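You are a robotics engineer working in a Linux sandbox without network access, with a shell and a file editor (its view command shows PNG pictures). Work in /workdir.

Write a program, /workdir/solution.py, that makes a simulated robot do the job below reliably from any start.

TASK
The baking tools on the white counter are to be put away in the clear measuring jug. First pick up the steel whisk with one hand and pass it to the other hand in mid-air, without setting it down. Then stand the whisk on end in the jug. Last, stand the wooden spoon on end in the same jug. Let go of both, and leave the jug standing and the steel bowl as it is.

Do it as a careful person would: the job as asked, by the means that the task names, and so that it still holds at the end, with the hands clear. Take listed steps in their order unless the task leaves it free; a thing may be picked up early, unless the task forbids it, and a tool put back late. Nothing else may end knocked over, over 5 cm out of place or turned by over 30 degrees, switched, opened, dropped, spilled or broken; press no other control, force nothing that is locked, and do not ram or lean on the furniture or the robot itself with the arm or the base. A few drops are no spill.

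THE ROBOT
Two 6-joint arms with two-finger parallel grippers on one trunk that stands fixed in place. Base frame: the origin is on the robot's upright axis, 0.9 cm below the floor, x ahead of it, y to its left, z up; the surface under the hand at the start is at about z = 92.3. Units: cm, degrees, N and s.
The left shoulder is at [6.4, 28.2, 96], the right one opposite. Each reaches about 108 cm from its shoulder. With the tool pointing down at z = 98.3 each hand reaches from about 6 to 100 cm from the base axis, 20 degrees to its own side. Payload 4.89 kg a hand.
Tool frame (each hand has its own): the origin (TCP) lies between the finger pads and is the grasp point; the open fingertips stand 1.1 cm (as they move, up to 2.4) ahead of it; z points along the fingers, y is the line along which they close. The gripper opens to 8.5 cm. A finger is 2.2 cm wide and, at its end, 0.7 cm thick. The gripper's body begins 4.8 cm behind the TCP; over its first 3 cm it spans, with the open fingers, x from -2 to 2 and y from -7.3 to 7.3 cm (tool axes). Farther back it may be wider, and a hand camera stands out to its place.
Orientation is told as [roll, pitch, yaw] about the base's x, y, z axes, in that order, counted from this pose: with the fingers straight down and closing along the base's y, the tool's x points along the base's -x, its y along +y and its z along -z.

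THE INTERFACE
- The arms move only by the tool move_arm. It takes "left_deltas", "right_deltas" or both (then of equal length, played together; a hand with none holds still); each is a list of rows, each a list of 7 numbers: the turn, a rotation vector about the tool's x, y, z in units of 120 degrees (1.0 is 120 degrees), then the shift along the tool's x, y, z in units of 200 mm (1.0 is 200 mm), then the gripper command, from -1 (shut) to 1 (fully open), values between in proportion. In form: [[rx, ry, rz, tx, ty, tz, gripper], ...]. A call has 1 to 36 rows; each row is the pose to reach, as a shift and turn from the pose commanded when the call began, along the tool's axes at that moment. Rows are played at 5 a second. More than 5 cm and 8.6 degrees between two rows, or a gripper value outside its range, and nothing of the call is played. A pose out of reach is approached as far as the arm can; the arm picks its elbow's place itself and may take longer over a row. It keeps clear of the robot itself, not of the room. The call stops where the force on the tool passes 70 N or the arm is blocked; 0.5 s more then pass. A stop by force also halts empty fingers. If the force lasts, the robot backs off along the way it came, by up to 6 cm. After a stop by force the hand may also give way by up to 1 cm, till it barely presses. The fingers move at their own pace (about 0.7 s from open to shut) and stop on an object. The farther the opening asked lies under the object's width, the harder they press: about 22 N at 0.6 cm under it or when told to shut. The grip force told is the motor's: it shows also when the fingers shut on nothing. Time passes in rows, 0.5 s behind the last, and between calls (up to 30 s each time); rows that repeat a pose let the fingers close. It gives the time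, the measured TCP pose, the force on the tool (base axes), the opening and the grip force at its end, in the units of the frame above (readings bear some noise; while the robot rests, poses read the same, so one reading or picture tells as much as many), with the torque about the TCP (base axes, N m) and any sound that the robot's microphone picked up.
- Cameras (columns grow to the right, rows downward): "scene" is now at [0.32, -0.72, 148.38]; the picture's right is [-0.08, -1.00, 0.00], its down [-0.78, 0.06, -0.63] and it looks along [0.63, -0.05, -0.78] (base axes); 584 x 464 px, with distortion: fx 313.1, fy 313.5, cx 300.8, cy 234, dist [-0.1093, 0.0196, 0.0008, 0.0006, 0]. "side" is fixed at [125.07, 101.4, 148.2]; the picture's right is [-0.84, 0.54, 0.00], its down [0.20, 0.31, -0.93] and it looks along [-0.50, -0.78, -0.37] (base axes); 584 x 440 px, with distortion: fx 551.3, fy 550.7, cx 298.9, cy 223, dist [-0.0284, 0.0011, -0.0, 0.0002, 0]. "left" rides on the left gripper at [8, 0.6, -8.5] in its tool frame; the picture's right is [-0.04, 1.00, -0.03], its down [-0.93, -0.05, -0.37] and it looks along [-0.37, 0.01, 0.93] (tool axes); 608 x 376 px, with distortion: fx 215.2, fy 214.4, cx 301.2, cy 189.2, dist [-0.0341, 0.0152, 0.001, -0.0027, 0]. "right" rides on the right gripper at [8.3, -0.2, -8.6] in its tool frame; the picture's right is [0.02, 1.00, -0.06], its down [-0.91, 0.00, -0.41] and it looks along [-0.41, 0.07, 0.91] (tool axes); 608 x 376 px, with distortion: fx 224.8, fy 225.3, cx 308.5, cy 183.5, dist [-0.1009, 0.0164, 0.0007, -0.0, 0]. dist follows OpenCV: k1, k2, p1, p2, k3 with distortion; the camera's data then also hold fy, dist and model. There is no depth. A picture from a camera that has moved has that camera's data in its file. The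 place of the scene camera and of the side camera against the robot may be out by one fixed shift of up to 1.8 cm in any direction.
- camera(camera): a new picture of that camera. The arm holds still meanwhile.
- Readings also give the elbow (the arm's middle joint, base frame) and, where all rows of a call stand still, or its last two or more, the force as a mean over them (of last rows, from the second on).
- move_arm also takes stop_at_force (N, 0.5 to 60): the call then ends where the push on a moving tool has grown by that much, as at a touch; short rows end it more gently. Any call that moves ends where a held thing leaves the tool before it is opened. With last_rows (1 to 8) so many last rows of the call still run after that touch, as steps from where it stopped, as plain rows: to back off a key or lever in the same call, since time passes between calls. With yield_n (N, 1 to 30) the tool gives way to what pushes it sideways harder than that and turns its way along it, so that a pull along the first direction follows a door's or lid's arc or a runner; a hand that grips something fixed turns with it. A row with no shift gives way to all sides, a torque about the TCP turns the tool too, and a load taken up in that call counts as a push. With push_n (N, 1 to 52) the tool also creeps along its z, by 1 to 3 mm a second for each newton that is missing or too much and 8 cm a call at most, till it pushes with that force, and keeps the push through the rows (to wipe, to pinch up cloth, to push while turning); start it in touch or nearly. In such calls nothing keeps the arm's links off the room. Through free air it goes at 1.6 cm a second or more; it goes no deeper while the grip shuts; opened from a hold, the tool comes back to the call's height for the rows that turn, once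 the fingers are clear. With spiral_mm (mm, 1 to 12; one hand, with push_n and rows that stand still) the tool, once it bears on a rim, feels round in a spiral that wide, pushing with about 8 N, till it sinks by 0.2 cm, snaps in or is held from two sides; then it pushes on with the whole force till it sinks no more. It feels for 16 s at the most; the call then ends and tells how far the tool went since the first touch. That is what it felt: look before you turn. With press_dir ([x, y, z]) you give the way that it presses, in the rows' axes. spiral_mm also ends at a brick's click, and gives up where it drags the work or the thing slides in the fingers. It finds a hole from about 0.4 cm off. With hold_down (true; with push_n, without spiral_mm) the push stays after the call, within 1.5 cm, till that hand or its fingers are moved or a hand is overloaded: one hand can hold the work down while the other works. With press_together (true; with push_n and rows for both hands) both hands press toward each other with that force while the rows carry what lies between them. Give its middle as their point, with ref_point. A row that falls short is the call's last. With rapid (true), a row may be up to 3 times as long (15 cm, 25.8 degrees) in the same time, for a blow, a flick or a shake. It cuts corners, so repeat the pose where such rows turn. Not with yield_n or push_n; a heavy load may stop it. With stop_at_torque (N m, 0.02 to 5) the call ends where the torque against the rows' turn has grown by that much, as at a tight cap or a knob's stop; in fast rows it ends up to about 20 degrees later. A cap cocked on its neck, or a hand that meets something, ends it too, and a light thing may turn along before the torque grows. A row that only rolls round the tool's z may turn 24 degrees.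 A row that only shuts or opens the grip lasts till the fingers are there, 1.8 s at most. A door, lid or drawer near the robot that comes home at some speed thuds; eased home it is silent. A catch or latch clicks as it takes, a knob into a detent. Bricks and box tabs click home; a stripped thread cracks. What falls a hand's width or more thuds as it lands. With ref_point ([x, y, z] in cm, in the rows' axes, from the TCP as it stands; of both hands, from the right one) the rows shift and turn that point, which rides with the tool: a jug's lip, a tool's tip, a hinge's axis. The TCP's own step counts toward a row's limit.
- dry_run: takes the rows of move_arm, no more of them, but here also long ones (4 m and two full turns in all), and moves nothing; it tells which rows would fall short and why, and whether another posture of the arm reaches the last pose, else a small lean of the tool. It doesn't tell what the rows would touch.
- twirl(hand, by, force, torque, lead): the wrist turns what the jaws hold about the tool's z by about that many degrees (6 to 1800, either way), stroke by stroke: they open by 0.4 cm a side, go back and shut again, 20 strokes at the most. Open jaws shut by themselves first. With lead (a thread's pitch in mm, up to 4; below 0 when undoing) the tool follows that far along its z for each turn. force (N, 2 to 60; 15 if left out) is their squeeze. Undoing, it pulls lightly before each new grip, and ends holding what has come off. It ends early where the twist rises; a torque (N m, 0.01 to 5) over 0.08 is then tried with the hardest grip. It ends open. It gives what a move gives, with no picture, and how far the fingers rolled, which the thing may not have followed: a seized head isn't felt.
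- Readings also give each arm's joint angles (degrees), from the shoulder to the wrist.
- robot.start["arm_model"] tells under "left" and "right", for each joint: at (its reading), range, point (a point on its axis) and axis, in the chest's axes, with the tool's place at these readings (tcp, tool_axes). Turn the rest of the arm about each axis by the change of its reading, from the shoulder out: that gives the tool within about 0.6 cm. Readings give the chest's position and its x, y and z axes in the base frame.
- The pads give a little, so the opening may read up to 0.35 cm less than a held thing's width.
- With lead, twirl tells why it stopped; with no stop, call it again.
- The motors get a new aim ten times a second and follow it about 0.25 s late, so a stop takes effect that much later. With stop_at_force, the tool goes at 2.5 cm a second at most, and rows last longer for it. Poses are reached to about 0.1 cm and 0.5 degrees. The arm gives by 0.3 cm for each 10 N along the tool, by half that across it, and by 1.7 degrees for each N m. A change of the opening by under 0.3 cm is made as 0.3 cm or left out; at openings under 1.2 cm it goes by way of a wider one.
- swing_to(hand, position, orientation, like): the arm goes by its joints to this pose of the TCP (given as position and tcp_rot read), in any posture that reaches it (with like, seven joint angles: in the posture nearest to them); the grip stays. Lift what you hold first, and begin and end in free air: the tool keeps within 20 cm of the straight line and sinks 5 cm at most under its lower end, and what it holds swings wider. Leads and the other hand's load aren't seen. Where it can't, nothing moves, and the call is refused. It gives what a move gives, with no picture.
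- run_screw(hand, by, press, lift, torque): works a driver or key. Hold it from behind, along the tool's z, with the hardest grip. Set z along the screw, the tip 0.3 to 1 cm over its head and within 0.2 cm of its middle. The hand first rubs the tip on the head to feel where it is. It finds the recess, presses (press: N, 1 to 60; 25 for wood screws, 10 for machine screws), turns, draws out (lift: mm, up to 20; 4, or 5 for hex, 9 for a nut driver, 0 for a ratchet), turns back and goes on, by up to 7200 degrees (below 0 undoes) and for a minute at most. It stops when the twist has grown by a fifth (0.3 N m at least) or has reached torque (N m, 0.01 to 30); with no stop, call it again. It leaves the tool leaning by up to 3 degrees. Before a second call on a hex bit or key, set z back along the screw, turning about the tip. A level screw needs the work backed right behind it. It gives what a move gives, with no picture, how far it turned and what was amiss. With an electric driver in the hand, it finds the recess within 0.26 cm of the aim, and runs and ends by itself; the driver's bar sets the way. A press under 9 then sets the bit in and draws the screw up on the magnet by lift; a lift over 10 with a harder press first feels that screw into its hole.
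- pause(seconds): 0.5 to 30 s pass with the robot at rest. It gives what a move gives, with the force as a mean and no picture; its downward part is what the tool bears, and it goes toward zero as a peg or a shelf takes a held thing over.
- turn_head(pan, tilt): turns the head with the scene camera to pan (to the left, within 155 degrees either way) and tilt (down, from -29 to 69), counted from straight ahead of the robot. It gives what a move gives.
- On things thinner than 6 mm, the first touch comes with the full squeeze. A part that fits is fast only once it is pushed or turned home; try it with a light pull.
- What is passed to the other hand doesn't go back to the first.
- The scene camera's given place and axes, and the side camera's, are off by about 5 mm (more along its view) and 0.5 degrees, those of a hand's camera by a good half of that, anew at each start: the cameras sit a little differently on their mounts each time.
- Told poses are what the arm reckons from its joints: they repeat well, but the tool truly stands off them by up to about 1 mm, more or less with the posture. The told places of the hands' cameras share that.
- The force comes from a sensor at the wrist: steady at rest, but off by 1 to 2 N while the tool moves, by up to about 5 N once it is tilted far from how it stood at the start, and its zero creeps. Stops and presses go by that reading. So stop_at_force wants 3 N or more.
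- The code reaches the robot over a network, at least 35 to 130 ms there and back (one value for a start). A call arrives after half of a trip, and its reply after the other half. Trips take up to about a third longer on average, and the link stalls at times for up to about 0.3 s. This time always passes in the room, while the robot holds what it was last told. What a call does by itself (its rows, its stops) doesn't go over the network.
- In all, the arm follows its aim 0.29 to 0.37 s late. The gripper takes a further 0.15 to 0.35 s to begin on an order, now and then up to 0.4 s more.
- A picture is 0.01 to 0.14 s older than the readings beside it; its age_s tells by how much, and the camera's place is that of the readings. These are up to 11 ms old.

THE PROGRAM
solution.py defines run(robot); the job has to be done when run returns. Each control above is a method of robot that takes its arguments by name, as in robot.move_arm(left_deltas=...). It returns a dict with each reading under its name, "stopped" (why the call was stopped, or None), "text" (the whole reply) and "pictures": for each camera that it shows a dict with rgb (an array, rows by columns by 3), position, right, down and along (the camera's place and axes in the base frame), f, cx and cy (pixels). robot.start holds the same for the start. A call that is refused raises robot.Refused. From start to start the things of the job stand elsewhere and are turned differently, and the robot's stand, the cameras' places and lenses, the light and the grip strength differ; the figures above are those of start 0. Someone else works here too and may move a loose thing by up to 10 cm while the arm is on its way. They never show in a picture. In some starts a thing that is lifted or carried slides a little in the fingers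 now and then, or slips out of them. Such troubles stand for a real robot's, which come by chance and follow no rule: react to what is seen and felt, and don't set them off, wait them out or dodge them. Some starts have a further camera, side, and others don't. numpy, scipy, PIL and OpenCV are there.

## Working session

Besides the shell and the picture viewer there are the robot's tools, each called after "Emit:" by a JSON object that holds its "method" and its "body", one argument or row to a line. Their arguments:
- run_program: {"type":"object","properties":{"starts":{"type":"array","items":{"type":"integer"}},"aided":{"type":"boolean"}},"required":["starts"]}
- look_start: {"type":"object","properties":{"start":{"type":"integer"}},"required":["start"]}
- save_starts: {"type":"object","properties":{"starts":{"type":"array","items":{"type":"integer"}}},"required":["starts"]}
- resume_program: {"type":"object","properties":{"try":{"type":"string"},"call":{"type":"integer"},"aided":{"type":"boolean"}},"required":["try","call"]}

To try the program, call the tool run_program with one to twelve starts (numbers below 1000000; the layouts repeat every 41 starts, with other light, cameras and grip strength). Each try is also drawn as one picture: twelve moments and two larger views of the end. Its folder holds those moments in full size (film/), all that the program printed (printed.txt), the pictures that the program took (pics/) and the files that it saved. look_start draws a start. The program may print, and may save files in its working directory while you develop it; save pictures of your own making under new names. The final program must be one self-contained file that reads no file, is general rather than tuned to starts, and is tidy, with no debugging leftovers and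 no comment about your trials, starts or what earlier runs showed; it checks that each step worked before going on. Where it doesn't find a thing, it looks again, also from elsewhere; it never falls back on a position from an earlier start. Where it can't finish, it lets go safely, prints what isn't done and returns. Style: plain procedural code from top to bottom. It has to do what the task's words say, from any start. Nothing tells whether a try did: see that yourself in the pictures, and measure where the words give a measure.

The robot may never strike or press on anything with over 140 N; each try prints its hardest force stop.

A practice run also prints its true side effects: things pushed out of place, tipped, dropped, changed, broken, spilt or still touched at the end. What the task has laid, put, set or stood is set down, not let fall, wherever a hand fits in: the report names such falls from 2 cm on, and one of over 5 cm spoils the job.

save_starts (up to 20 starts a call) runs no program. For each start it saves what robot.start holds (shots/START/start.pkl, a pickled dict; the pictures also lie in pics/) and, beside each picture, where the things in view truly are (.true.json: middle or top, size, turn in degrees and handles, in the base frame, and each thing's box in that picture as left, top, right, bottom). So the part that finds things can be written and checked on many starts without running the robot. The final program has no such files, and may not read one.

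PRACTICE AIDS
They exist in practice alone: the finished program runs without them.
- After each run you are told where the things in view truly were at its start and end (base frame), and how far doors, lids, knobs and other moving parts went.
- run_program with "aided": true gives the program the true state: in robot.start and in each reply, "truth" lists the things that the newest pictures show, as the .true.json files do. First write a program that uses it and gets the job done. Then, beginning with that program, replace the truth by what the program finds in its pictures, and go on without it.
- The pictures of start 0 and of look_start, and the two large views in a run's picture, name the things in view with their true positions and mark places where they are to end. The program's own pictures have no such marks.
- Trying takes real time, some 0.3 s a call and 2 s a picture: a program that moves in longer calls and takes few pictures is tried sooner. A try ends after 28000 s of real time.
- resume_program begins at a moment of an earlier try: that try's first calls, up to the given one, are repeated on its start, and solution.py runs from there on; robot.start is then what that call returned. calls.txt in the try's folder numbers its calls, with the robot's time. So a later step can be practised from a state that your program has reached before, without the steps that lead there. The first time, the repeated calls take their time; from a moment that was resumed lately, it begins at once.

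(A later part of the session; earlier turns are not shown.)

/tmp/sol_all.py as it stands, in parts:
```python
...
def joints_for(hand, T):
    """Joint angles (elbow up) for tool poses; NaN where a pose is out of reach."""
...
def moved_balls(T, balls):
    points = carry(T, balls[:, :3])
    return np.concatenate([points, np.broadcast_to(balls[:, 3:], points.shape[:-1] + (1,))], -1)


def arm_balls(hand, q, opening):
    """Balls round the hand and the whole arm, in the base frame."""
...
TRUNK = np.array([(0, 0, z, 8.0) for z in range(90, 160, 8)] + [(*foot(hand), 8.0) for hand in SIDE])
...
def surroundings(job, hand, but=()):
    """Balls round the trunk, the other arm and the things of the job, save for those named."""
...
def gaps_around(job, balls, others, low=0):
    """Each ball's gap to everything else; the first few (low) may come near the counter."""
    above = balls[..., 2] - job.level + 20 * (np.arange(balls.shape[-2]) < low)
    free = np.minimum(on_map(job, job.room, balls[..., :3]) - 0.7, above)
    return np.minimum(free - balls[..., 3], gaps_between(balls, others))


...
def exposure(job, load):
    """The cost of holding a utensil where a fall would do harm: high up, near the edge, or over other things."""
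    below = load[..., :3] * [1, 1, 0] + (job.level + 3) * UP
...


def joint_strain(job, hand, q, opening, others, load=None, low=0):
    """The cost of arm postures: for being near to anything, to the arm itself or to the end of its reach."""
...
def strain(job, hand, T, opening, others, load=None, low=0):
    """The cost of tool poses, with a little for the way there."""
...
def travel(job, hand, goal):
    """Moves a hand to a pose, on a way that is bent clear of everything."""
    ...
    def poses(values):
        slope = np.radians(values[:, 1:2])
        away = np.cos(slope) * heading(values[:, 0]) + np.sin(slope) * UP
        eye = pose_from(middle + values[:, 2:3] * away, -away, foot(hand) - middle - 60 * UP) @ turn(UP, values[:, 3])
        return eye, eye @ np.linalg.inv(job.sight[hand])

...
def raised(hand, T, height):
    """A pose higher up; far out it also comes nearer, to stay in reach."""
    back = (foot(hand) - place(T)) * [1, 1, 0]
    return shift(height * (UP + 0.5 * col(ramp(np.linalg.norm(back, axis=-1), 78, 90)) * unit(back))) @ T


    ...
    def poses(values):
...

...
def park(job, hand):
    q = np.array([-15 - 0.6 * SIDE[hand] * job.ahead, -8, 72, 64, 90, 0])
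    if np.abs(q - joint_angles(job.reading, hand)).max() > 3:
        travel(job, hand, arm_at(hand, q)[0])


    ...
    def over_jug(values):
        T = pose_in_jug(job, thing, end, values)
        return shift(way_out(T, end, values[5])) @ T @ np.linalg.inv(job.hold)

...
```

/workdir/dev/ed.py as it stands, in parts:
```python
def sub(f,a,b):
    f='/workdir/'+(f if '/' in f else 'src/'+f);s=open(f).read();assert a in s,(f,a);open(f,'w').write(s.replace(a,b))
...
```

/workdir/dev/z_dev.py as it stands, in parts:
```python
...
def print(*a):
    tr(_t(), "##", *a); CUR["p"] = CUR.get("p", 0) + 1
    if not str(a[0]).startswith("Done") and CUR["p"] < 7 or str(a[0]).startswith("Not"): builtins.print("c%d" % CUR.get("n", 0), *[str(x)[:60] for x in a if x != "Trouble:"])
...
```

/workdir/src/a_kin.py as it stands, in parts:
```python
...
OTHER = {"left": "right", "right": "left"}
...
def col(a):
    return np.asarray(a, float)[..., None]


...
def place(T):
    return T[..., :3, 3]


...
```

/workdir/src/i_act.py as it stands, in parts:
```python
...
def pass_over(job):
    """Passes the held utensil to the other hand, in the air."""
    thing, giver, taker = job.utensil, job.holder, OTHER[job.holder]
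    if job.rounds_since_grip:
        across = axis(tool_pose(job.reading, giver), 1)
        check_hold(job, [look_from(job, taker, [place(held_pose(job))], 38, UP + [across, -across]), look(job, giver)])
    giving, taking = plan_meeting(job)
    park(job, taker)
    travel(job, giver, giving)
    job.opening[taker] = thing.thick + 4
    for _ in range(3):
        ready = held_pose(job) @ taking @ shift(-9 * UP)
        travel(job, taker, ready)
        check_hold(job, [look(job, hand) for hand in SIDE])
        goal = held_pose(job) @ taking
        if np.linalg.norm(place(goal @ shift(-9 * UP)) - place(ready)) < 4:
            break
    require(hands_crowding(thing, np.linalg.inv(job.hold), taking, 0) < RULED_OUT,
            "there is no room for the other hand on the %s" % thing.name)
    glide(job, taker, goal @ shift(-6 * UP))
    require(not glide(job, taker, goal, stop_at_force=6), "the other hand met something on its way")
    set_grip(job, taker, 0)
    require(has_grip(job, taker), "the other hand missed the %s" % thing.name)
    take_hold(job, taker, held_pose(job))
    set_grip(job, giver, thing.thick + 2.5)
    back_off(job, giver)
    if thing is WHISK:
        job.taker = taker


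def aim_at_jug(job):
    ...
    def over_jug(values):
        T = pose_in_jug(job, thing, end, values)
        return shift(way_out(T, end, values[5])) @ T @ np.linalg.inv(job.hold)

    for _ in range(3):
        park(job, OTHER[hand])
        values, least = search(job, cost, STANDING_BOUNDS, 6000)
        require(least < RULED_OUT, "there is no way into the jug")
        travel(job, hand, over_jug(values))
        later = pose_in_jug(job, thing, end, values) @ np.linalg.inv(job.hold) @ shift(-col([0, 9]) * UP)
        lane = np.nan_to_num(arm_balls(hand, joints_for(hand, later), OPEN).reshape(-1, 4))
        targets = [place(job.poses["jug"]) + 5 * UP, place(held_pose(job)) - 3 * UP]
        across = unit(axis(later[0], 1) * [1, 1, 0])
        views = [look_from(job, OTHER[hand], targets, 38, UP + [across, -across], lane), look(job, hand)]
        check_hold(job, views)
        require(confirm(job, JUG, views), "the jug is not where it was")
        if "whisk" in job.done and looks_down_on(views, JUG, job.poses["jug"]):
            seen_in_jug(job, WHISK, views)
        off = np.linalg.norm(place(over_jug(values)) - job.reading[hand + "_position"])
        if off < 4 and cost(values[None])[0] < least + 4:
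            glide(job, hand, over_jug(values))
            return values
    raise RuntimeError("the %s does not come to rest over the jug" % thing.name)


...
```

View /tmp/a.png

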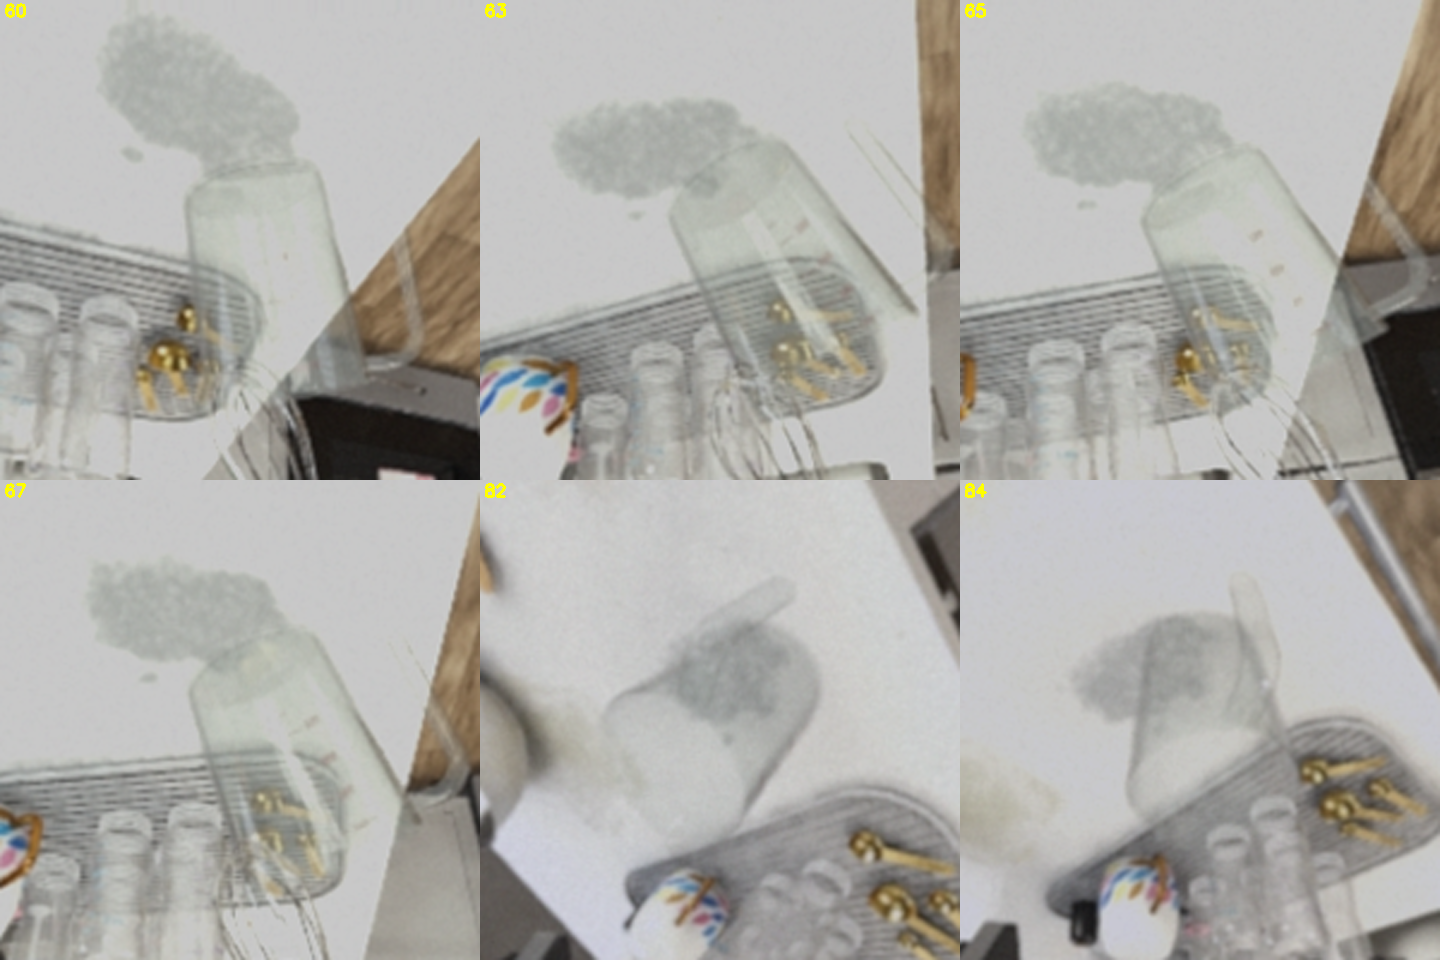

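```bash
cd /workdir; cat src/f_room.py
```

```text
# ---------------------------------------------------------------- room to move

TRUNK = np.array([(0, 0, z, 8.0) for z in range(90, 160, 8)] + [(*foot(hand), 8.0) for hand in SIDE])
RULED_OUT = 100.0


def gaps_between(balls, others):
    """For each ball, the gap to the nearest of the others."""
    a, b = balls[..., :3], others[..., :3]
    squares = col(dot(a, a)) + dot(b, b)[..., None, :] - 2 * a @ np.swapaxes(b, -1, -2)
    return (np.sqrt(np.maximum(squares, 0)) - others[..., None, :, 3]).min(-1) - balls[..., 3]


def on_map(job, field, points):
    cells = np.moveaxis(points - [*MAP_CORNER, job.level], -1, 0)[:field.ndim]
    return ndimage.map_coordinates(field, cells, order=1, mode="nearest")


def at_jug(job, thing):
    """Tells whether a thing was last known in the jug or over it."""
    if thing.name not in job.poses or "jug" not in job.poses:
        return False
    offsets = carry(job.poses[thing.name], thing.balls[:, :3]) - place(job.poses["jug"])
    return np.hypot(offsets[:, 0], offsets[:, 1]).min() < JUG.rim_radius


def surroundings(job, hand, but=()):
    """Balls round the trunk, the other arm and the things of the job, save for those named."""
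    other, balls = OTHER[hand], [TRUNK]
    if other not in but:
        balls.append(arm_balls(other, joint_angles(job.reading, other), job.reading[other + "_grip_width"]))
        if job.holder == other and job.utensil.name not in but:
            balls.append(moved_balls(held_pose(job), job.utensil.balls))
    for thing in THINGS:
        if thing.name in job.poses and thing.name not in but and (thing.name not in job.lost or at_jug(job, thing)):
            balls.append(moved_balls(job.poses[thing.name], thing.balls))
    return np.concatenate(balls)


def gaps_around(job, balls, others, low=0):
    """Each ball's gap to everything else; the first few (low) may come near the counter."""
    above = balls[..., 2] - job.level + 20 * (np.arange(balls.shape[-2]) < low)
    free = np.minimum(on_map(job, job.room, balls[..., :3]) - 0.7, above)
    return np.minimum(free - balls[..., 3], gaps_between(balls, others))


def crowding(gaps, scale=1.5):
    return np.exp(-gaps / scale).sum(-1) + RULED_OUT * (gaps.min(-1) < 0)


def exposure(job, load):
    """The cost of holding a utensil where a fall would do harm: high up, near the edge, or over other things."""
    below = load[..., :3] * [1, 1, 0] + (job.level + 3) * UP
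    near_edge, over_things = ramp(on_map(job, job.inland, below), 30, -5), ramp(on_map(job, job.room, below), 8, 0)
    return np.mean(5 * near_edge ** 2 + over_things + (load[..., 2] - job.level) / 15, -1)


def joint_strain(job, hand, q, opening, others, load=None, low=0):
    """The cost of arm postures: for being near to anything, to the arm itself or to the end of its reach."""
    balls = arm_balls(hand, q, opening)
    count = len(hand_balls(opening))
    if load is not None:
        balls, count = np.concatenate([load, balls], -2), count + load.shape[-2]
    own = gaps_between(balls[..., :count, :], balls[..., count:-8, :])
    margin = np.minimum(q - JOINT_LOW, JOINT_HIGH - q)
    return crowding(gaps_around(job, balls, others, low)) + crowding(own, 0.8) + np.exp(-margin / 7).sum(-1)


def strain(job, hand, T, opening, others, load=None, low=0):
    """The cost of tool poses, with a little for the way there."""
    q = joints_for(hand, T)
    good = ~np.isnan(q[:, 0])
    cost = np.full(len(T), 1e6)
    if good.any():
        cost[good] = joint_strain(job, hand, q[good], opening, others, None if load is None else load[good], low)
        cost[good] += np.linalg.norm(q[good] - joint_angles(job.reading, hand), axis=-1) / 400
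    return cost


def search(job, cost, bounds, tries=2000):
    """The values within bounds that cost least, and that cost: random tries, then ever closer ones."""
    low, high = np.array(bounds, float).T
    values = job.random.uniform(low, high, (tries, len(low)))
    costs = np.concatenate([cost(batch) for batch in np.array_split(values, tries // 250)])
    for spread in 0.15 * 0.72 ** np.arange(8):
        best = np.argsort(costs)[:12]
        fresh = np.repeat(values[best], 16, 0)
        fresh = np.clip(fresh + spread * (high - low) * job.random.normal(size=fresh.shape), low, high)
        values, costs = np.concatenate([values[best], fresh]), np.concatenate([costs[best], cost(fresh)])
    return values[costs.argmin()], costs.min()


# ---------------------------------------------------------------- moving

def require(condition, trouble):
    if not condition:
        raise RuntimeError(trouble)


def has_grip(job, hand):
    return job.opening[hand] == 0 and job.reading[hand + "_grip_width"] > 0.45


def held_pose(job):
    return tool_pose(job.reading, job.holder) @ job.hold


def take_hold(job, hand, T):
    """Notes that a hand holds the utensil, which was at T before the pads drew it between them."""
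    hold = np.linalg.inv(tool_pose(job.reading, hand)) @ T
    along = unit(axis(hold, 0) * [1, 0, 1])
    job.holder, job.hold = hand, pose_from(place(hold) * [1, 0, 1], np.cross(along, axis(hold, 1)), along)
    job.poses.pop(job.utensil.name, None)
    job.rounds_since_grip = 0


def leave_hold(job):
    """Notes that the utensil is held no more. It has to be looked for, and so has what it may have pushed."""
    job.poses[job.utensil.name], job.holder = held_pose(job), None
    job.lost.add(job.utensil.name)
    if at_jug(job, job.utensil):
        job.lost, job.done = job.lost | job.done, set()


def play(job, hand, poses, **options):
    """Takes a hand through poses, one a row. Tells whether it was stopped on the way."""
    for part in np.array_split(poses, (len(poses) + 23) // 24):
        rows = np.linalg.inv(tool_pose(job.reading, hand)) @ part
        turns = Rotation.from_matrix(rows[:, :3, :3]).as_rotvec(degrees=True)
        rows = np.column_stack([turns / 120, place(rows) / 20, np.full(len(rows), 2 * job.opening[hand] / OPEN - 1)])
        job.reading = job.robot.move_arm(**{hand + "_deltas": rows.tolist()}, **options)
        if job.holder and not has_grip(job, job.holder):
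            leave_hold(job)
            raise RuntimeError("the %s slipped out of the fingers" % job.utensil.name)
        if job.reading["stopped"]:
            require(options, "the arm was stopped: %s" % job.reading["stopped"])
            return True
    return False


def set_grip(job, hand, opening):
    job.opening[hand] = opening
    play(job, hand, np.array([tool_pose(job.reading, hand)] * 5))


def paced(path_at, step):
    """Poses along a path (given from 0 to 1), at most step apart, with a gentle start and end."""
    fine = np.linspace(0, 1, 60)
    moves = np.linalg.inv(path_at(fine[:-1])) @ path_at(fine[1:])
    turns = np.degrees(Rotation.from_matrix(moves[:, :3, :3]).magnitude())
    way = np.append(0, np.cumsum(np.maximum(np.linalg.norm(place(moves), axis=-1), turns / 1.75) + 1e-6))
    strides = np.array([0.4] + [1.0] * int(way[-1] / step + 0.3) + [0.4, 0.0])
    return path_at(np.interp(way[-1] * np.cumsum(strides) / strides.sum(), way, fine))


def glide(job, hand, goal, step=2.0, **options):
    """Moves a hand straight to a pose. Tells whether a touch ended the move."""
    start = tool_pose(job.reading, hand)
    twist = Rotation.from_matrix(start[:3, :3].T @ goal[:3, :3]).as_rotvec(degrees=True)

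    def path_at(t):
        return shift(col(t) * (place(goal) - place(start))) @ start @ turn(twist, t * np.linalg.norm(twist))

    return play(job, hand, paced(path_at, step), **options)


def travel(job, hand, goal):
    """Moves a hand to a pose, on a way that is bent clear of everything."""
    start, end = joint_angles(job.reading, hand), joints_for(hand, goal)
    require(not np.isnan(end).any(), "a pose is out of reach")
    others = surroundings(job, hand)
    opening = max(job.opening[hand], job.reading[hand + "_grip_width"])

    def joints_at(bends, t):
        t = col(t)
        early, late = bends[..., None, :6], bends[..., None, 6:]
        return start + t * (end - start) + 4 * t * (1 - t) * ((1 - t) * early + t * late)

    def strains(q):
        if job.holder != hand:
            return joint_strain(job, hand, q, opening, others)
        load = moved_balls(arm_at(hand, q)[0] @ job.hold, job.utensil.balls)
        return joint_strain(job, hand, q, opening, others, load) + 0.4 * exposure(job, load)

    def cost(bends):
        return strains(joints_at(bends, times)).mean(-1) + np.linalg.norm(bends, axis=-1) / 150

    count = int(np.clip(np.abs((end - start) * [2, 2, 1.5, 1, 1, 0.6]).max() / 3.5, 5, 32))
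    lifts = np.array([[0, -a, -b * a, -a - b * a, 0, 0] * 2 for a in (0, 6, 12, 20, 30) for b in (-1, 0)], float)
    for effort in (1, 1.5, 2):
        times = np.linspace(0, 1, int(effort * count))
        bends, direct = np.zeros(12), strains(joints_at(np.zeros(12), times))
        if direct.max() > min(direct[[0, -1]].max() + 0.15, 2):
            spread = effort * np.array([7, 7, 9, 14, 14, 14] * 2)
            bends, _ = climb(job.random, lambda b: -cost(b), lifts[cost(lifts).argmin()], spread, int(8 * effort), 30)
        _, free_stretches = ndimage.label(strains(joints_at(bends, np.linspace(0, 1, 80))) < RULED_OUT)
        if free_stretches == 1:
            break
    require(free_stretches == 1, "there is no free way for the arm")
    play(job, hand, paced(lambda t: arm_at(hand, joints_at(bends, t))[0], 3.2 if job.holder == hand else 4.0))
```

```bash
cd /workdir; cat src/h_plan.py; sed -n 13,46p runs/019_start236/trace.txt | cut -c1-200
```

```text
# ---------------------------------------------------------------- choosing grips and poses

def raised(hand, T, height):
    """A pose higher up; far out it also comes nearer, to stay in reach."""
    back = (foot(hand) - place(T)) * [1, 1, 0]
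    return shift(height * (UP + 0.5 * col(ramp(np.linalg.norm(back, axis=-1), 78, 90)) * unit(back))) @ T


def fingertip_height(T, opening):
    """The height of the lowest corner of the fingertips."""
    return place(T)[..., 2] - np.abs(T[..., 2, :3]) @ [1.1, opening / 2 + 0.7, fingertips_ahead(opening)]


def with_fingertips_at(T, opening, height):
    return T @ shift(col((height - fingertip_height(T, opening)) / T[..., 2, 2]) * UP)


def picking_pose(job, thing, values, moved=np.eye(4)):
    """Tool poses that grip a lying utensil, from: where along it, the tilt along it, the tilt across it,
    and whether the camera is toward its head (over 0) or not."""
    T = moved @ job.poses[thing.name]
    along = unit(axis(T, 0) * [1, 1, 0])
    tilts = np.tan(np.radians(values[..., 1:3]))
    z = tilts[..., :1] * along + tilts[..., 1:] * np.cross(UP, along) - UP
    tool = pose_from(place(T) + values[..., :1] * axis(T, 0), z, np.where(values[..., 3:] > 0, along, -along))
    return with_fingertips_at(tool, thing.thick, job.level + 0.1)


def picking_bounds(thing):
    return [thing.shaft, (-45, 45), (-20, 20), (-1, 1)]


def picking_cost(job, hand, thing, values, moved=np.eye(4)):
    T, opening = picking_pose(job, thing, values, moved), thing.thick + 3
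    others = surroundings(job, hand, but=(OTHER[hand], thing.name))
    awkward = (values[:, 1] / 45) ** 2 + (values[:, 2] / (8 * thing.thick)) ** 2 + 0.8 * (values[:, 3] <= 0)
    stretched = np.isnan(joints_for(hand, with_fingertips_at(T, opening, job.level + 7))[:, 0])
    return (awkward + 4 * stretched + strain(job, hand, T, opening, others, low=4)
            + strain(job, hand, raised(hand, T, 12), opening, others))


def taking_pose(thing, end, inset, slant):
    """The pose, in a utensil's frame, of a tool that holds it by one end, or by inset farther in. With end 1 the
    head points away from the hand, with -1 the handle."""
    return pose_from(col(thing.end_grips[end] + end * inset) * X, end * heading(slant), end * X)


def lowest_ball(thing, end):
    return thing.balls[np.argmax(end * thing.balls[:, 0])]


def pose_in_jug(job, thing, end, values):
    """Poses of a utensil that stands in the jug, from: the bearing it leans to, how far its foot stands back
    and aside, its spin, and how far from the middle it passes the rim."""
    centre, lean, aside = place(job.poses["jug"]), heading(values[..., 0]), heading(values[..., 0] + 90)
    lowest = lowest_ball(thing, end)
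    base = centre - values[..., 1:2] * lean + values[..., 2:3] * aside + (JUG.floor + lowest[3]) * UP
    down = base - (centre + values[..., 4:5] * lean + JUG.height * UP)
    return pose_from(base, np.cross(down, aside), end * down) @ turn(X, values[..., 3]) @ shift(-lowest[:3])


def way_out(T, end, slant):
    """The shift that takes a standing utensil clear of the rim: straight up, or with slant 1 along itself."""
    out = unit((1 - slant) * UP - slant * end * axis(T, 0))
    return out / out[..., 2:] * (JUG.height + 2.5)


def wall_gaps(job, balls):
    """The gaps between the jug's wall and balls in or over it."""
    offset = balls[..., :3] - place(job.poses["jug"])
    inside = np.interp(offset[..., 2], [0, JUG.height], [JUG.floor_radius, JUG.rim_radius])
    inside = inside - np.hypot(offset[..., 0], offset[..., 1])
    above = offset[..., 2] - JUG.height
    return np.where(above > 0, np.hypot(inside, above), inside) - balls[..., 3]


STANDING_BOUNDS = [(-200, 200), (-1, 4), (-3.5, 3.5), (-200, 200), (3.6, 4.0), (0, 1)]


def standing_cost(job, hand, thing, end, holds, values):
    """The cost of ways to stand a utensil in the jug; values as for pose_in_jug, and the slant of the way in."""
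    T = pose_in_jug(job, thing, end, values)
    out, tool = way_out(T, end, values[:, 5:]), T @ np.linalg.inv(holds)
    others = surroundings(job, hand, but=(OTHER[hand], thing.name, "jug"))
    load = moved_balls(shift(out) @ T, thing.balls)
    cost = strain(job, hand, shift(out) @ tool, thing.thick, TRUNK, load)
    good = cost < RULED_OUT
    T, out, tool = T[good], out[good], tool[good]
    way = shift(col(np.linspace(0, 1, 11)) * out[:, None])
    passing = moved_balls(way @ T[:, None], thing.balls)
    fingers = moved_balls(way[:, :6] @ tool[:, None], hand_balls(thing.thick)[:6])
    wall, beside = wall_gaps(job, passing), gaps_between(passing, others)
    leading = end * thing.balls[:, 0] > 9
    for weight, gaps in ((2, wall), (4, wall[:, 7:, leading]), (0.5, beside), (0.8, beside[..., leading]),
                         (3, gaps_between(fingers, others))):
        cost[good] += weight * np.exp(-gaps.min((1, 2)) / 0.6)
    body = moved_balls(tool, hand_balls(thing.thick + 3)[4:])
    cost[good] += crowding(gaps_between(body, moved_balls(job.poses["jug"], JUG.balls)), 0.5)
    cost[good] += strain(job, hand, tool, thing.thick + 3, others) + 0.5 * np.abs(values[good, 1] - thing.foot_back)
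    return cost


def plan_directly(job, hand, thing, end):
    """The best way for one hand to pick a utensil up and stand it in the jug."""
    def cost(values):
        costs = picking_cost(job, hand, thing, values[:, :4])
        good = values[costs < RULED_OUT]
        holds = np.linalg.inv(picking_pose(job, thing, good[:, :4])) @ job.poses[thing.name]
        costs[costs < RULED_OUT] += standing_cost(job, hand, thing, end, holds, good[:, 4:])
        return costs

    last = thing.shaft[end < 0]
    bounds = [sorted([last, last + 3 * end]), sorted([0, 45 * end])] + picking_bounds(thing)[2:]
    values, least = search(job, cost, bounds + STANDING_BOUNDS, 6000)
    return SimpleNamespace(cost=least, hand=hand, picking=values[:4], end=end, passing=False)


def plan_taking(job, hand, thing, end, most_inset=0, room=lambda taking: 0):
    """The inset and slant of the grip from which a hand best stands a utensil in the jug, and its cost."""
    def cost(values):
        inset, slant = np.maximum(values[:, 0], 0), values[:, 1]
        taking = taking_pose(thing, end, inset, slant)
        return (standing_cost(job, hand, thing, end, np.linalg.inv(taking), values[:, 2:]) + room(taking)
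                + inset / 2 + ((slant - 42) / 40) ** 2)

    bounds = [(-most_inset, most_inset), (30, 65 + 3 * most_inset)]
    values, least = search(job, cost, bounds + STANDING_BOUNDS, 5000)
    return max(values[0], 0), values[1], least


def hands_crowding(thing, giving, taking, margin):
    """The cost of two grips on a utensil, given in its frame, for the hands being near each other."""
    shut, opened = (gaps_between(moved_balls(giving, hand_balls(thing.thick + wider)),
                                 moved_balls(taking, hand_balls(thing.thick + 2 * wider))) for wider in (0, 2))
    return crowding(np.minimum(shut, opened) - margin, 1.0)


def plan_passing(job, hand, thing, end):
    """The best way for one hand to pick a utensil up and for the other to take it and stand it in the jug."""
    inset, slant, first = plan_taking(job, OTHER[hand], thing, end)

    def cost(values):
        giving = np.linalg.inv(job.poses[thing.name]) @ picking_pose(job, thing, values)
        return (picking_cost(job, hand, thing, values) + ((values[:, 0] - thing.balance) / 9) ** 2
                + hands_crowding(thing, giving, taking_pose(thing, end, inset, slant), 1))

    values, second = search(job, cost, picking_bounds(thing))
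    return SimpleNamespace(cost=first + second, hand=hand, picking=values, end=end, passing=True)


def plan_for(job, thing):
    """The whisk has to be passed; once that is done, it stays with the hand that took it, if that can reach it."""
    hands = SIDE if thing is SPOON else [job.taker] if job.taker else []
    plans = [plan_directly(job, hand, thing, end) for hand in hands for end in thing.end_grips]
    if thing is SPOON or all(plan.cost >= RULED_OUT for plan in plans):
        plans += [plan_passing(job, hand, thing, end) for hand in SIDE for end in thing.end_grips]
    return min(plans, key=lambda plan: plan.cost)


def plan_slide(job, thing):
    """A hand, its grip and its path to slide a lying utensil over the counter into the other hand's reach."""
    hand = min(SIDE, key=lambda hand: np.linalg.norm(foot(hand) - place(job.poses[thing.name])))
    picking, first = search(job, lambda values: picking_cost(job, hand, thing, values), picking_bounds(thing))
    grip, others = picking_pose(job, thing, picking), surroundings(job, hand, but=(OTHER[hand], thing.name))

    def moved(values, t):
        way = col(t) * values[..., :3] + col(4 * t * (1 - t)) * values[..., 3:6]
        return shift(place(grip) + way * [1, 1, 0]) @ turn(UP, way[..., 2]) @ shift(-place(grip))

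    def cost(values):
        costs = picking_cost(job, OTHER[hand], thing, values[:, 6:], moved(values, 1))
        for t in np.linspace(0.1, 1, 10):
            load = moved_balls(moved(values, t) @ job.poses[thing.name], thing.balls)
            costs += 0.3 * (strain(job, hand, moved(values, t) @ grip, thing.thick, others, load, len(thing.balls) + 4)
                            + exposure(job, load) + crowding(on_map(job, job.inland, load[..., :3]) + 1, 3.0))
        return costs + np.linalg.norm(values[:, :6] / [20, 20, 90, 20, 20, 90], axis=-1)

    bounds = [(-40, 40), (-40, 40), (-120, 120), (-8, 8), (-8, 8), (-25, 25)]
    values, second = search(job, cost, bounds + picking_bounds(thing), 4000)
    require(first + second < RULED_OUT, "the %s is out of reach" % thing.name)
    return hand, picking, lambda t: moved(values, t)


def plan_meeting(job):
    """Where the hands meet: the giver's pose, and the taker's in the utensil's frame. It is low over the counter's
    middle, with the pads near upright, so that a utensil that slips out is not sent rolling to the edge."""
    thing, end, giver, taker = job.utensil, job.plan.end, job.holder, OTHER[job.holder]
    others = surroundings(job, giver, but=(taker,))
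    inset, slant, _ = plan_taking(job, taker, thing, end, 8,
                                  lambda taking: hands_crowding(thing, np.linalg.inv(job.hold), taking, 0.3))

    def poses(values):
        T = turn(UP, job.ahead) @ shift(values[:, :3] + job.level * UP) @ turn(UP, values[:, 3] + 90 - 90 * end)
        T = T @ turn(Y, end * values[:, 4]) @ turn(X, values[:, 5])
        return T, T @ np.linalg.inv(job.hold), taking_pose(thing, end, inset, np.copysign(slant, values[:, 6]))

    def cost(values):
        T, giving, taking = poses(values)
        ready = T @ taking @ shift(-9 * UP)
        q = [joints_for(hand, pose) for hand, pose in ((giver, giving), (taker, T @ taking), (taker, ready),
                                                       (giver, giving @ shift(-9 * UP)))]
        good = ~np.isnan(sum(q)[:, 0])
        T, load = T[good], moved_balls(T[good], thing.balls)
        sideways = np.abs(np.sin(2 * np.arcsin(giving[good, 2, 1])))
        costs = np.full(len(values), 1e6)
        costs[good] = (strain(job, giver, giving[good], thing.thick + 2, others, load)
                       + strain(job, taker, T @ taking[good], thing.thick + 4, others)
                       + strain(job, taker, ready[good], thing.thick + 4, others)
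                       + crowding(gaps_between(arm_balls(giver, q[0][good], thing.thick + 2),
                                               arm_balls(taker, q[1][good], thing.thick + 4)))
                       + exposure(job, load) + 1.2 * sideways
                       + ramp(np.linalg.norm(place(T) - foot(taker), axis=-1), 78, 100))
        return costs

    bounds = [(40, 95), (-40, 40), (7, 50), (-150, 150), (-10, 70), (-80, 80), (-1, 1)]
    values, least = search(job, cost, bounds, 5000)
    require(least < RULED_OUT, "there is no room for the hands to meet")
    return [T[0] for T in poses(values[None])[1:]]
[56 c38 cpu16] r grip_lying/glide 6 [68.6 -3.7 98.6] F [0.1 0.2 0.5] w 8.51 4.99 
[56 c39 cpu17] confirm True 0.69 0.67 0.67 0.52 0.26 whisk at [68.4 -6.4 92.4] dir [-0. -1. 0.1] errH [-0.4 -0.3 -0.3] errC [-0.5 -0.2 -1.1]
[59 c40 cpu17] r grip_lying/glide 5 [68.5 -3. 93.4] F [0.8 0.2 0.3] w 8.51 5.04 
[61 c41 cpu17] r grip_lying/glide 21 [68.5 -3.1 93.] F [0.3 0.2 0.8] w 8.51 5.04 row 6 : 
[62 c42 cpu17] r grip_lying/glide 3 [68.5 -3.1 93.3] F [-0.2 0.3 -0.2] w 8.51 5.04 
[64 c43 cpu17] r grip_lying/set_grip 5 [68.5 -3.1 93.3] F [-0.3 -0.3 -0.1] w 8.51 2.64 
[65 c44 cpu17] r grip_lying/glide 3 [68.5 -3.1 93.3] F [-0.2 0.1 -0.1] w 8.51 2.64 
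[67 c45 cpu17] r grip_lying/set_grip 5 [68.4 -3. 93.4] F [0.1 0.5 0.7] w 8.51 2.0 
 search lift [0. -0.] 0.20
[70 c47 cpu17] r lift/glide 7 [68.5 -3.1 101.4] F [0.5 0.1 -1.8] w 8.51 2.0 
 taking [0. 38.2 1.]
 search plan_meeting [77.8 0.2 15. -96.8 39.4 0.9 1.] 2.94
[73 c48 cpu17] r pass_over/travel 11 [76.8 -13.9 108.7] F [0.8 0.7 -0.8] w 8.51 2.0 
[77 c49 cpu18] l pass_over/travel 15 [75.4 -0.3 117.2] F [0.1 1. -1.2] w 6.05 2.0 
[77 c51 cpu18] hold before whisk at [76.3 -15.6 105.7] dir [-0.2 -0.7 -0.6] errH [-0.4 -0.1 -0.3] errC [-0.5 -0.1 -1.]
 fit whisk [-0.7 -0.1 -1.2 0.5] 0.32
 fit whisk [-1.5 0.7 -8.8 0.3] 0.29
 fit whisk [-10.3 -1.1 4.8 4.6] 0.24
 fit whisk [-7.7 -1.1 5.9 0.6] 0.26
 fit whisk [-5.2 -0.8 3.3 1.7] 0.26
 fit whisk [-0.9 -0.1 -1.2 1.1] 0.30
 fit whisk [4.5 -0.7 -8.9 0.8] 0.16
 fit whisk [8.8 0.4 -0.7 -1.2] 0.26
 fit whisk [9.4 -0.3 -3.2 1.6] 0.25
[77 c51 cpu18] hold after None whisk at [76.4 -15.1 106.2] dir [-0.2 -0.7 -0.7] errH [-1.1 -0.1 -0.1] errC [-1.1 -0.1 -1.]
[79 c52 cpu18] l pass_over/glide 4 [76.6 -2.4 116.6] F [-0.1 1.7 -0.9] w 6.05 2.0 
[82 c53 cpu18] l pass_over/glide 6 [79.1 -7.1 113.5] F [-0.4 1.3 -0.9] w 6.05 2.0 
[85 c54 cpu18] l pass_over/set_grip 5 [79.1 -7. 113.5] F [-0.3 1.7 -0.7] w 2.03 2.0 
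[87 c55 cpu18] r pass_over/set_grip 5 [76.8 -13.9 108.7] F [1.2 0.5 -0.6] w 2.03 4.48 
[89 c56 cpu18] r back_off/glide 7 [74.6 -20.1 114.8] F [1.1 1. -0.1] w 2.03 4.48 
[93 c57 cpu18] r park/travel 18 [47.4 -44.2 131.2] F [0.9 0. 0.1] w 2.03 4.48 
 search aim_at_jug [-199.8 1.2 -0. -100.5 3.6 0.2] 0.66
[98 c58 cpu19] l aim_at_jug/travel 18 [90.3 17.4 131.6] F [-2.3 -1.4 -1.9] w 2.03 4.48 
 search look_from [-118.2 31.8 39.4 -23.4] 0.55
```

```bash
cd /workdir; cat > dev/jugmoves.py <<'E'
import sys,glob,pickle,numpy as np
for d in sorted(glob.glob('/workdir/runs/%s*'%sys.argv[1])):
    try: L=pickle.load(open(d+'/dev.pkl','rb'))
    except Exception: continue
    last=None;out=[]
    for e in L:
        t=e['truth'].get('jug')
        if not t: continue
        c=np.array([*t['top'],t['yaw']/10])
        if last is not None and np.abs(c-last[0]).max()>0.25: out.append('c%d-%d %s %s'%(last[1],e['n'],e['who'][-1] if e['who'] else '',np.round(c-last[0],1)))
        last=(c,e['n'])
    if out: print(d.split('/')[-1],' | '.join(out))
E
OMP_NUM_THREADS=1 python3 dev/jugmoves.py 01 | cut -c1-260; cat dev/fake.py | head -120; cat /tmp/hook3.py; cat dev/fsum.sh; nproc
```

```text
010_start0 c88-92 stand_in_jug [-0.3 -0.1  0.  -0.1]
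010_start18 c150-156 stands_in_jug [-0.2 -0.2  0.  -0.3]
010_start2 c64-70 stands_in_jug [-0.1 -0.5  0.  -0.6]
010_start3 c100-106 stands_in_jug [-0.2 -0.7  0.  -0.8]
011_start21 c196-200 stand_in_jug [ 0.8 -0.7  0.  -1.3] | c200-206 check_jug [ 1.2 -1.3  0.  -0.4]
011_start40 c65-71 check_jug [-0.2 -0.5  0.   0.3] | c105-111 check_jug [-0.3 -0.2  0.   0.1]
012_start12 c126-132 check_jug [-0.1 -0.3  0.   0.3]
012_start16 c116-120 stand_in_jug [ 0.2 -0.3  0.   0.1]
012_start21 c94-100 check_jug [ 0.  -0.3  0.   0. ]
012_start35 c101-105 stand_in_jug [ 0.3 -0.1  0.   0.2]
013_start142 c139-146 check_jug [ 3.8  2.   4.6 29.3]
013_start143 c110-114 stand_in_jug [-0.3 -0.3  0.  -0.3]
013_start145 c65-71 check_jug [-0.3  0.1  0.  -0.2]
013_start150 c105-111 check_jug [ 0.  -0.9  0.  -0.6]
016_start218 c152-158 check_jug [-0.4 -0.5  0.  -0.1]
016_start223 c96-100 stand_in_jug [ 0.3 -0.2  0.   0.2]
017_start225 c67-73 check_jug [0.2 0.1 0.  0.3]
018_start233 c65-71 check_jug [-0.1  0.3  0.   0. ]
018_start234 c139-143 stand_in_jug [-0.3 -0.3  0.  -0.4] | c143-149 check_jug [-0.3 -0.2  0.  -0.3]
019_start236 c51-60 aim_at_jug [0.1 0.8 2.2 0.2] | c73-82 seek [ 0.  -0.8 -2.2 -0.1]
019_start243 c65-71 check_jug [0.1 0.2 0.  0.4] | c101-105 stand_in_jug [-0.5 -0.6  0.  -0.5]
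019_start244 c105-109 stand_in_jug [-0.1 -0.3  0.   0.1]
019_start247 c66-72 check_jug [-0.3  0.1  0.   0. ] | c101-105 stand_in_jug [-0.1 -0.5  0.  -0.2] | c105-111 check_jug [-0.3 -0.3  0.  -0.2]
import sys,time,traceback,io,contextlib;sys.path.insert(0,'/workdir/dev')
from load import *
from multiprocessing import Pool
class Fake:
    class Refused(Exception): pass
    def __init__(s,D): s.start=D['start'];s.r=dict(D['start']);s.D=D;s.rows=0;s.calls=0;s.worst=(99,'')
    def move_arm(s,left_deltas=None,right_deltas=None,**o):
        h='left' if left_deltas else 'right';R=np.array(left_deltas or right_deltas);r=dict(s.r);T0=tool_pose(r,h);last=T0;r['stopped']=None;j=s.job
        assert len(R)<=36 and np.isfinite(R).all()
        who=[f.name+':%d'%f.lineno for f in traceback.extract_stack() if f.name not in ('w','play','move_arm')][-3:]
        for row in R:
            T=T0@shift(row[3:6]*20)@turn(row[:3],np.linalg.norm(row[:3])*120);d=np.linalg.inv(last)@T
            assert np.linalg.norm(place(d))<5 and np.degrees(Rotation.from_matrix(d[:3,:3]).magnitude())<8.6,'row too long'
            q=joints_for(h,T)
            if np.isnan(q).any(): print('UNREACH',who,joints_for(h,last).round());break
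            last=T;s.rows+=1
            r[h+'_position']=place(T).tolist();r[h+'_tcp_rot']=Rotation.from_matrix(T[:3,:3]@np.diag([-1,1,-1])).as_euler('xyz',degrees=True).tolist();r[h+'_joint angles']=np.insert(q,2,0).tolist()
            if j.top is not None and j.utensil:
                g=gaps_around(j,arm_balls(h,q,r[h+'_grip_width']),surroundings(j,h,but=(j.utensil.name,)),4)
                if g.min()<s.worst[0]: s.worst=(round(g.min().item(),1),int(g.argmin()),h,arm_balls(h,q,r[h+'_grip_width'])[g.argmin()].round(0).tolist(),who[-3:])
            if 0<o.get('stop_at_force',0)<8 and (fingertip_height(T,r[h+'_grip_width'])<s.D['level'] or j.holder==h and (lambda b:(b[:,2]-b[:,3]).min())(moved_balls(T@j.hold,j.utensil.balls))<s.D['level']+0.4): r['stopped']='touch';break
        w=(R[-1,6]+1)*4.25;r[h+'_grip_width']=w if w>0.1 else j.utensil.thick-0.1
        s.r=r;s.calls+=1;return r
def sim(a):
    n,seed=a;D=pickle.load(open('/workdir/data/jobs/%d.pkl'%n,'rb'));g=code();rob=Fake(D);out=io.StringIO();t=time.process_time()
    room=ndimage.distance_transform_edt(np.arange(64)>=col(D['heights_']))
    if seed:
        rs=np.random.default_rng(seed*100+n)
        for th in THINGS:
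            for _ in range(50):
                T=shift(heading(rs.uniform(0,360))*rs.uniform(4,10))@D['poses'][th.name];b=moved_balls(T,th.balls);J=SimpleNamespace(level=D['level'])
                if (on_map(J,room,b[:,:3])-b[:,3]).min()>2 and on_map(J,D['inland'],place(T)[None])[0]>5 and all(gaps_between(b,moved_balls(D['poses'][o.name],o.balls)).min()>2 for o in THINGS if o is not th): D['poses'][th.name]=T;break
    def chart(job,views): job.level=D['level'];job.top=D['top'];job.inland=D['inland'];job.poses=dict(D['poses']);job.room=room;job.lost=set()
    def wrap(name,fmt):
        f=g[name]
        def w(*a,**k):
            rob.job=a[0];r=f(*a,**k)
            if fmt: print(fmt(r,*a),end=' ')
            return r
        g[name]=w
    g.update(best_views=lambda *a:[],chart=chart,look=lambda *a:None,confirm=lambda *a:True,check_hold=lambda *a:True,seen_in_jug=lambda *a:True)
    wrap('play',None);wrap('plan_for',lambda p,j,th:'\n   %s %s e%d sl%s %s c%.1f'%(th.name[0],p.hand[0],p.end,p.passing,p.picking.round(0),p.cost))
    wrap('search',lambda r,*a:(lambda w:'%s%s c%.1f'%((w+' L')[5],r[0].round(0 if w=='plan_meeting' else 1).tolist(),r[1]) if w in('lift','plan_meeting','plan_slide','lay_down','stand_in_jug','aim_at_jug') else '')(traceback.extract_stack()[-3].name))
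    wrap('plan_taking',lambda r,j,*a:'T%.1f/%.0f/c%.1f'%r if j.holder else '')
    def att(job,step):
        try: step(job)
        except RuntimeError as e: print('Trouble:',e,[f.name for f in traceback.extract_tb(e.__traceback__) if f.name!='w'][1:-1])
    g['attempt']=att
    if os.environ.get('HOOK'): exec(open(os.environ['HOOK']).read(),dict(globals(),g=g,D=D,rob=rob))
    with contextlib.redirect_stdout(out):
        try: g['run'](rob)
        except Exception as e: print('\nFAIL',traceback.format_exc()[-600:] if not isinstance(e,RuntimeError) else (e,[f.name for f in traceback.extract_tb(e.__traceback__)][2:]))
    import re
    return '%d/%d rows %d calls %d cpu %.0f worst %s'%(n,seed,rob.rows,rob.calls,time.process_time()-t,rob.worst)+re.sub(r'\.0\b|,','',re.sub(' +',' ',out.getvalue()))
if __name__=='__main__':
    seed=int(sys.argv[1]);N=[int(x) for x in sys.argv[2:]] or sorted(int(os.path.basename(f)[:-4]) for f in glob.glob('/workdir/data/jobs/*'))
    with Pool(2) as p:
        for o in p.imap(sim,[(n,seed) for n in N]): print(o,flush=True)
g['find']=lambda v,th,*a:(rob.job.poses[th.name],1.0)
echo $(grep -c "Done: the spoon" $1) of $(grep -c " rows " $1); awk '/ rows /{n=$1} /Trouble|FAIL|UNREACH|Not done|Error|Warn| s\[| o\[/{print n, substr($0,1,260)}' $1 | head -${2:-20}; grep -o "^[0-9]*/[0-9]* .*worst (\(-\|0\.[0-4]\).*" $1
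2
```

```bash
cd /workdir; cat > /tmp/hook4.py <<'E'
g['find']=lambda v,th,*a:(rob.job.poses[th.name],1.0)
def mk(g=g):
    f=g['play']
    def w(job,hand,poses,**k):
        who=[x.name for x in traceback.extract_stack() if x.name!='w']
        if who[-1]=='travel' and job.top is not None:
            o=surroundings(job,hand)
            if job.holder==hand:
                gp=gaps_around(job,moved_balls(poses@job.hold,job.utensil.balls),o).min(-1)
                print('\nLOADGAP',who[-2],job.utensil.name,'%.1f %.1f %.1f'%(gp[0],gp.min(),gp[-1]))
            q=joints_for(hand,poses)
            if not np.isnan(q).any():
                gp=gaps_around(job,arm_balls(hand,q,job.opening[hand]),o).min(-1)
                print('\nARMGAP',who[-2],hand,'%.1f %.1f %.1f'%(gp[0],gp.min(),gp[-1]))
        return f(job,hand,poses,**k)
    g['play']=w
mk()
E
time OMP_NUM_THREADS=1 HOOK=/tmp/hook4.py python3 dev/fake.py 0 > /tmp/f0.txt; bash dev/fsum.sh /tmp/f0.txt
cat > dev/gapsum.sh <<'E'
for k in "aim_at_jug whisk" "aim_at_jug spoon" "pass_over"; do echo -n "$k min/end: "; grep "LOADGAP $k" $1 | awk '{print $5"/"$6}' | sort -n | head -22 | tr '\n' ' '; echo; done
echo -n "arm dips: "; grep ARMGAP $1 | awk '$5<$4-0.3 && $5<$6-0.3 {print $5"("$2")"}' | sort -n | head -12 | tr '\n' ' '; echo
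E
bash dev/gapsum.sh /tmp/f0.txt
```

```text
40 of 40
23/0  w l e1 slTrue [-3. -4. -1. 1.] c1000000.9 s[-11.2 3.8 -0.6 0.8] c0.7 s[11.7 -15.5 -92.7 0.1 6.7 6.6 -3.4 -28 -7 0.3] c7.1 
11/0 rows 571 calls 72 cpu 9 worst (0.0, 0, 'left', [92.0, 17.0, 108.0, 1.0], ['let_go:1382', 'back_off:1238', 'glide:755']) 
14/0 rows 550 calls 70 cpu 9 worst (0.4, 0, 'right', [87.0, 8.0, 107.0, 1.0], ['let_go:1382', 'back_off:1238', 'glide:755']) 
aim_at_jug whisk min/end: 0.1/4.2 0.2/4.2 0.3/4.2 0.3/4.2 0.4/4.1 0.4/4.1 0.4/4.2 0.5/4.1 0.6/4.2 0.9/3.9 1.2/4 1.2/4.2 1.3/4.2 1.5/4.1 1.5/4.1 1.6/4.2 1.9/4.2 2.1/4.2 2.3/4.1 2.3/4.1 2.5/4.1 2.6/4 
aim_at_jug spoon min/end: 0.4/1 0.6/3.2 0.8/3.2 0.9/2.1 1.1/3.2 1.1/3.3 1.2/1.4 1.2/3.3 1.5/1.5 1.5/3.2 1.5/3.3 1.6/2.9 1.7/3.1 1.7/3.3 1.9/2.4 1.9/2.6 1.9/3.2 2/2.9 2/3.2 2/3.2 2.1/3.1 2.2/3.1 
pass_over min/end: 2.1/4.3 2.4/4.3 2.5/4.8 2.7/4.1 2.8/4.5 2.9/3.9 3/4 3.1/4 3.1/4.1 3.1/4.2 3.2/5.3 3.3/8.1 3.4/4.1 3.4/4.2 3.4/4.4 3.5/3.7 3.5/3.8 3.5/4.7 3.6/3.9 3.6/4.3 3.6/4.7 3.7/3.7 
arm dips: 2.5(pass_over) 3.3(pass_over) 3.4(pass_over) 3.4(pass_over) 3.5(look_from) 3.5(look_from) 3.6(pass_over) 3.8(grip_lying) 3.8(pass_over) 3.9(grip_lying) 3.9(look_from) 3.9(look_from) 
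real	3m10.220s
user	6m5.464s
sys	0m4.787s
```

```bash
cd /workdir; cp -r src /tmp/src_019; cat src/a_kin.py | sed -n 1,60p; cat > /tmp/e.py <<'E'
from ed import *
sub('f_room','''        return joint_strain(job, hand, q, opening, others, load) + 0.4 * exposure(job, load)
''','''        return 4 * joint_strain(job, hand, q, opening, others, load) + 0.4 * exposure(job, load)
''')
sub('f_room','''    count = int(np.clip(np.abs((end - start) * [2, 2, 1.5, 1, 1, 0.6]).max() / 3.5, 5, 32))
''','''    count = np.clip(np.abs((end - start) * [2, 2, 1.5, 1, 1, 0.6]).max() / (2 if job.holder == hand else 3.5), 5, 40)
''')
sub('i_act','''    for _ in range(3):
        park(job, OTHER[hand])
        values, least''','''    def hovering(values):
        heights = np.arange(5)
        poses = raised(hand, over_jug(values), col(heights))
        return poses[np.argmin(strain(job, hand, poses, thing.thick, TRUNK) - 0.2 * heights)]

    for _ in range(3):
        park(job, OTHER[hand])
        values, least''')
sub('i_act','''        travel(job, hand, over_jug(values))
''','''        travel(job, hand, hovering(values))
''')
sub('i_act','''place(over_jug(values)) - job''','''place(hovering(values)) - job''')
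E
cat dev/ed.py; PYTHONPATH=dev python3 /tmp/e.py; diff -r src /tmp/src_019 | grep -c '^<'
```

```text
"""Puts the whisk (passed from hand to hand) and then the wooden spoon into the measuring jug.

Lengths are in cm and angles in degrees. A pose is a 4 x 4 matrix in the base frame. A utensil's
own frame has its origin at its middle and x toward its head; z is up while it lies flat.
"""
from types import SimpleNamespace

import cv2
import numpy as np
from scipy import ndimage
from scipy.spatial.transform import Rotation

X, Y, UP = np.eye(3)
SIDE = {"left": 1.0, "right": -1.0}
OTHER = {"left": "right", "right": "left"}
OPEN = 8.5

# The left arm; the right one is its mirror image.
ARM_FOOT = np.array([6.0, 42.0, 96.0])
UPPER_ARM, FOREARM, WRIST_LINK, HAND_LENGTH, WRIST_OFFSET = 42.5, 39.2, 10.0, 24.2, 13.4
JOINT_LOW = np.array([-100.0, -50.0, 9.0, -60.0, 18.0, -172.0])
JOINT_HIGH = np.array([100.0, 100.0, 150.0, 240.0, 158.0, 172.0])


# ---------------------------------------------------------------- geometry

def unit(v):
    v = np.asarray(v, float)
    return v / np.maximum(np.linalg.norm(v, axis=-1, keepdims=True), 1e-9)


def dot(a, b):
    return np.sum(a * b, axis=-1)


def col(a):
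    return np.asarray(a, float)[..., None]


def heading(degrees):
    a = np.radians(degrees)
    return np.stack([np.cos(a), np.sin(a), np.zeros_like(a)], -1)


def bearing(v):
    return np.degrees(np.arctan2(v[..., 1], v[..., 0]))


def pose_from(origin, z, x):
    """Poses with this z axis, and with their x axis as near to x as that allows."""
    origin, z, x = np.broadcast_arrays(np.asarray(origin, float), unit(z), np.asarray(x, float))
    x = unit(x - col(dot(x, z)) * z)
    T = np.zeros(origin.shape[:-1] + (4, 4))
    T[..., :3, :] = np.stack([x, np.cross(z, x), z, origin], -1)
    T[..., 3, 3] = 1
    return T


def shift(v):
    return pose_from(v, UP, X)
def sub(f,a,b):
    f='/workdir/'+(f if '/' in f else 'src/'+f);s=open(f).read();assert a in s,(f,a);open(f,'w').write(s.replace(a,b))
def cut(f,a,b,new):
    f='/workdir/'+(f if '/' in f else 'src/'+f);s=open(f).read();i=s.index(a);j=s.index(b,i+1) if b else len(s);open(f,'w').write(s[:i]+new+s[j:])
0Traceback (most recent call last):
  File "/tmp/e.py", line 2, in <module>
    sub('f_room','''        return joint_strain(job, hand, q, opening, others, load) + 0.4 * exposure(job, load)
    ~~~^^^^^^^^^^^^^^^^^^^^^^^^^^^^^^^^^^^^^^^^^^^^^^^^^^^^^^^^^^^^^^^^^^^^^^^^^^^^^^^^^^^^^^^^^^^^^^^^^^^^^^^^^
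    ''','''        return 4 * joint_strain(job, hand, q, opening, others, load) + 0.4 * exposure(job, load)
    ^^^^^^^^^^^^^^^^^^^^^^^^^^^^^^^^^^^^^^^^^^^^^^^^^^^^^^^^^^^^^^^^^^^^^^^^^^^^^^^^^^^^^^^^^^^^^^^^^^^^^^^
    ''')
    ^^^^
  File "/workdir/dev/ed.py", line 2, in sub
    f='/workdir/'+(f if '/' in f else 'src/'+f);s=open(f).read();assert a in s,(f,a);open(f,'w').write(s.replace(a,b))
                                                  ~~~~^^^
FileNotFoundError: [Errno 2] No such file or directory: '/workdir/src/f_room'
```

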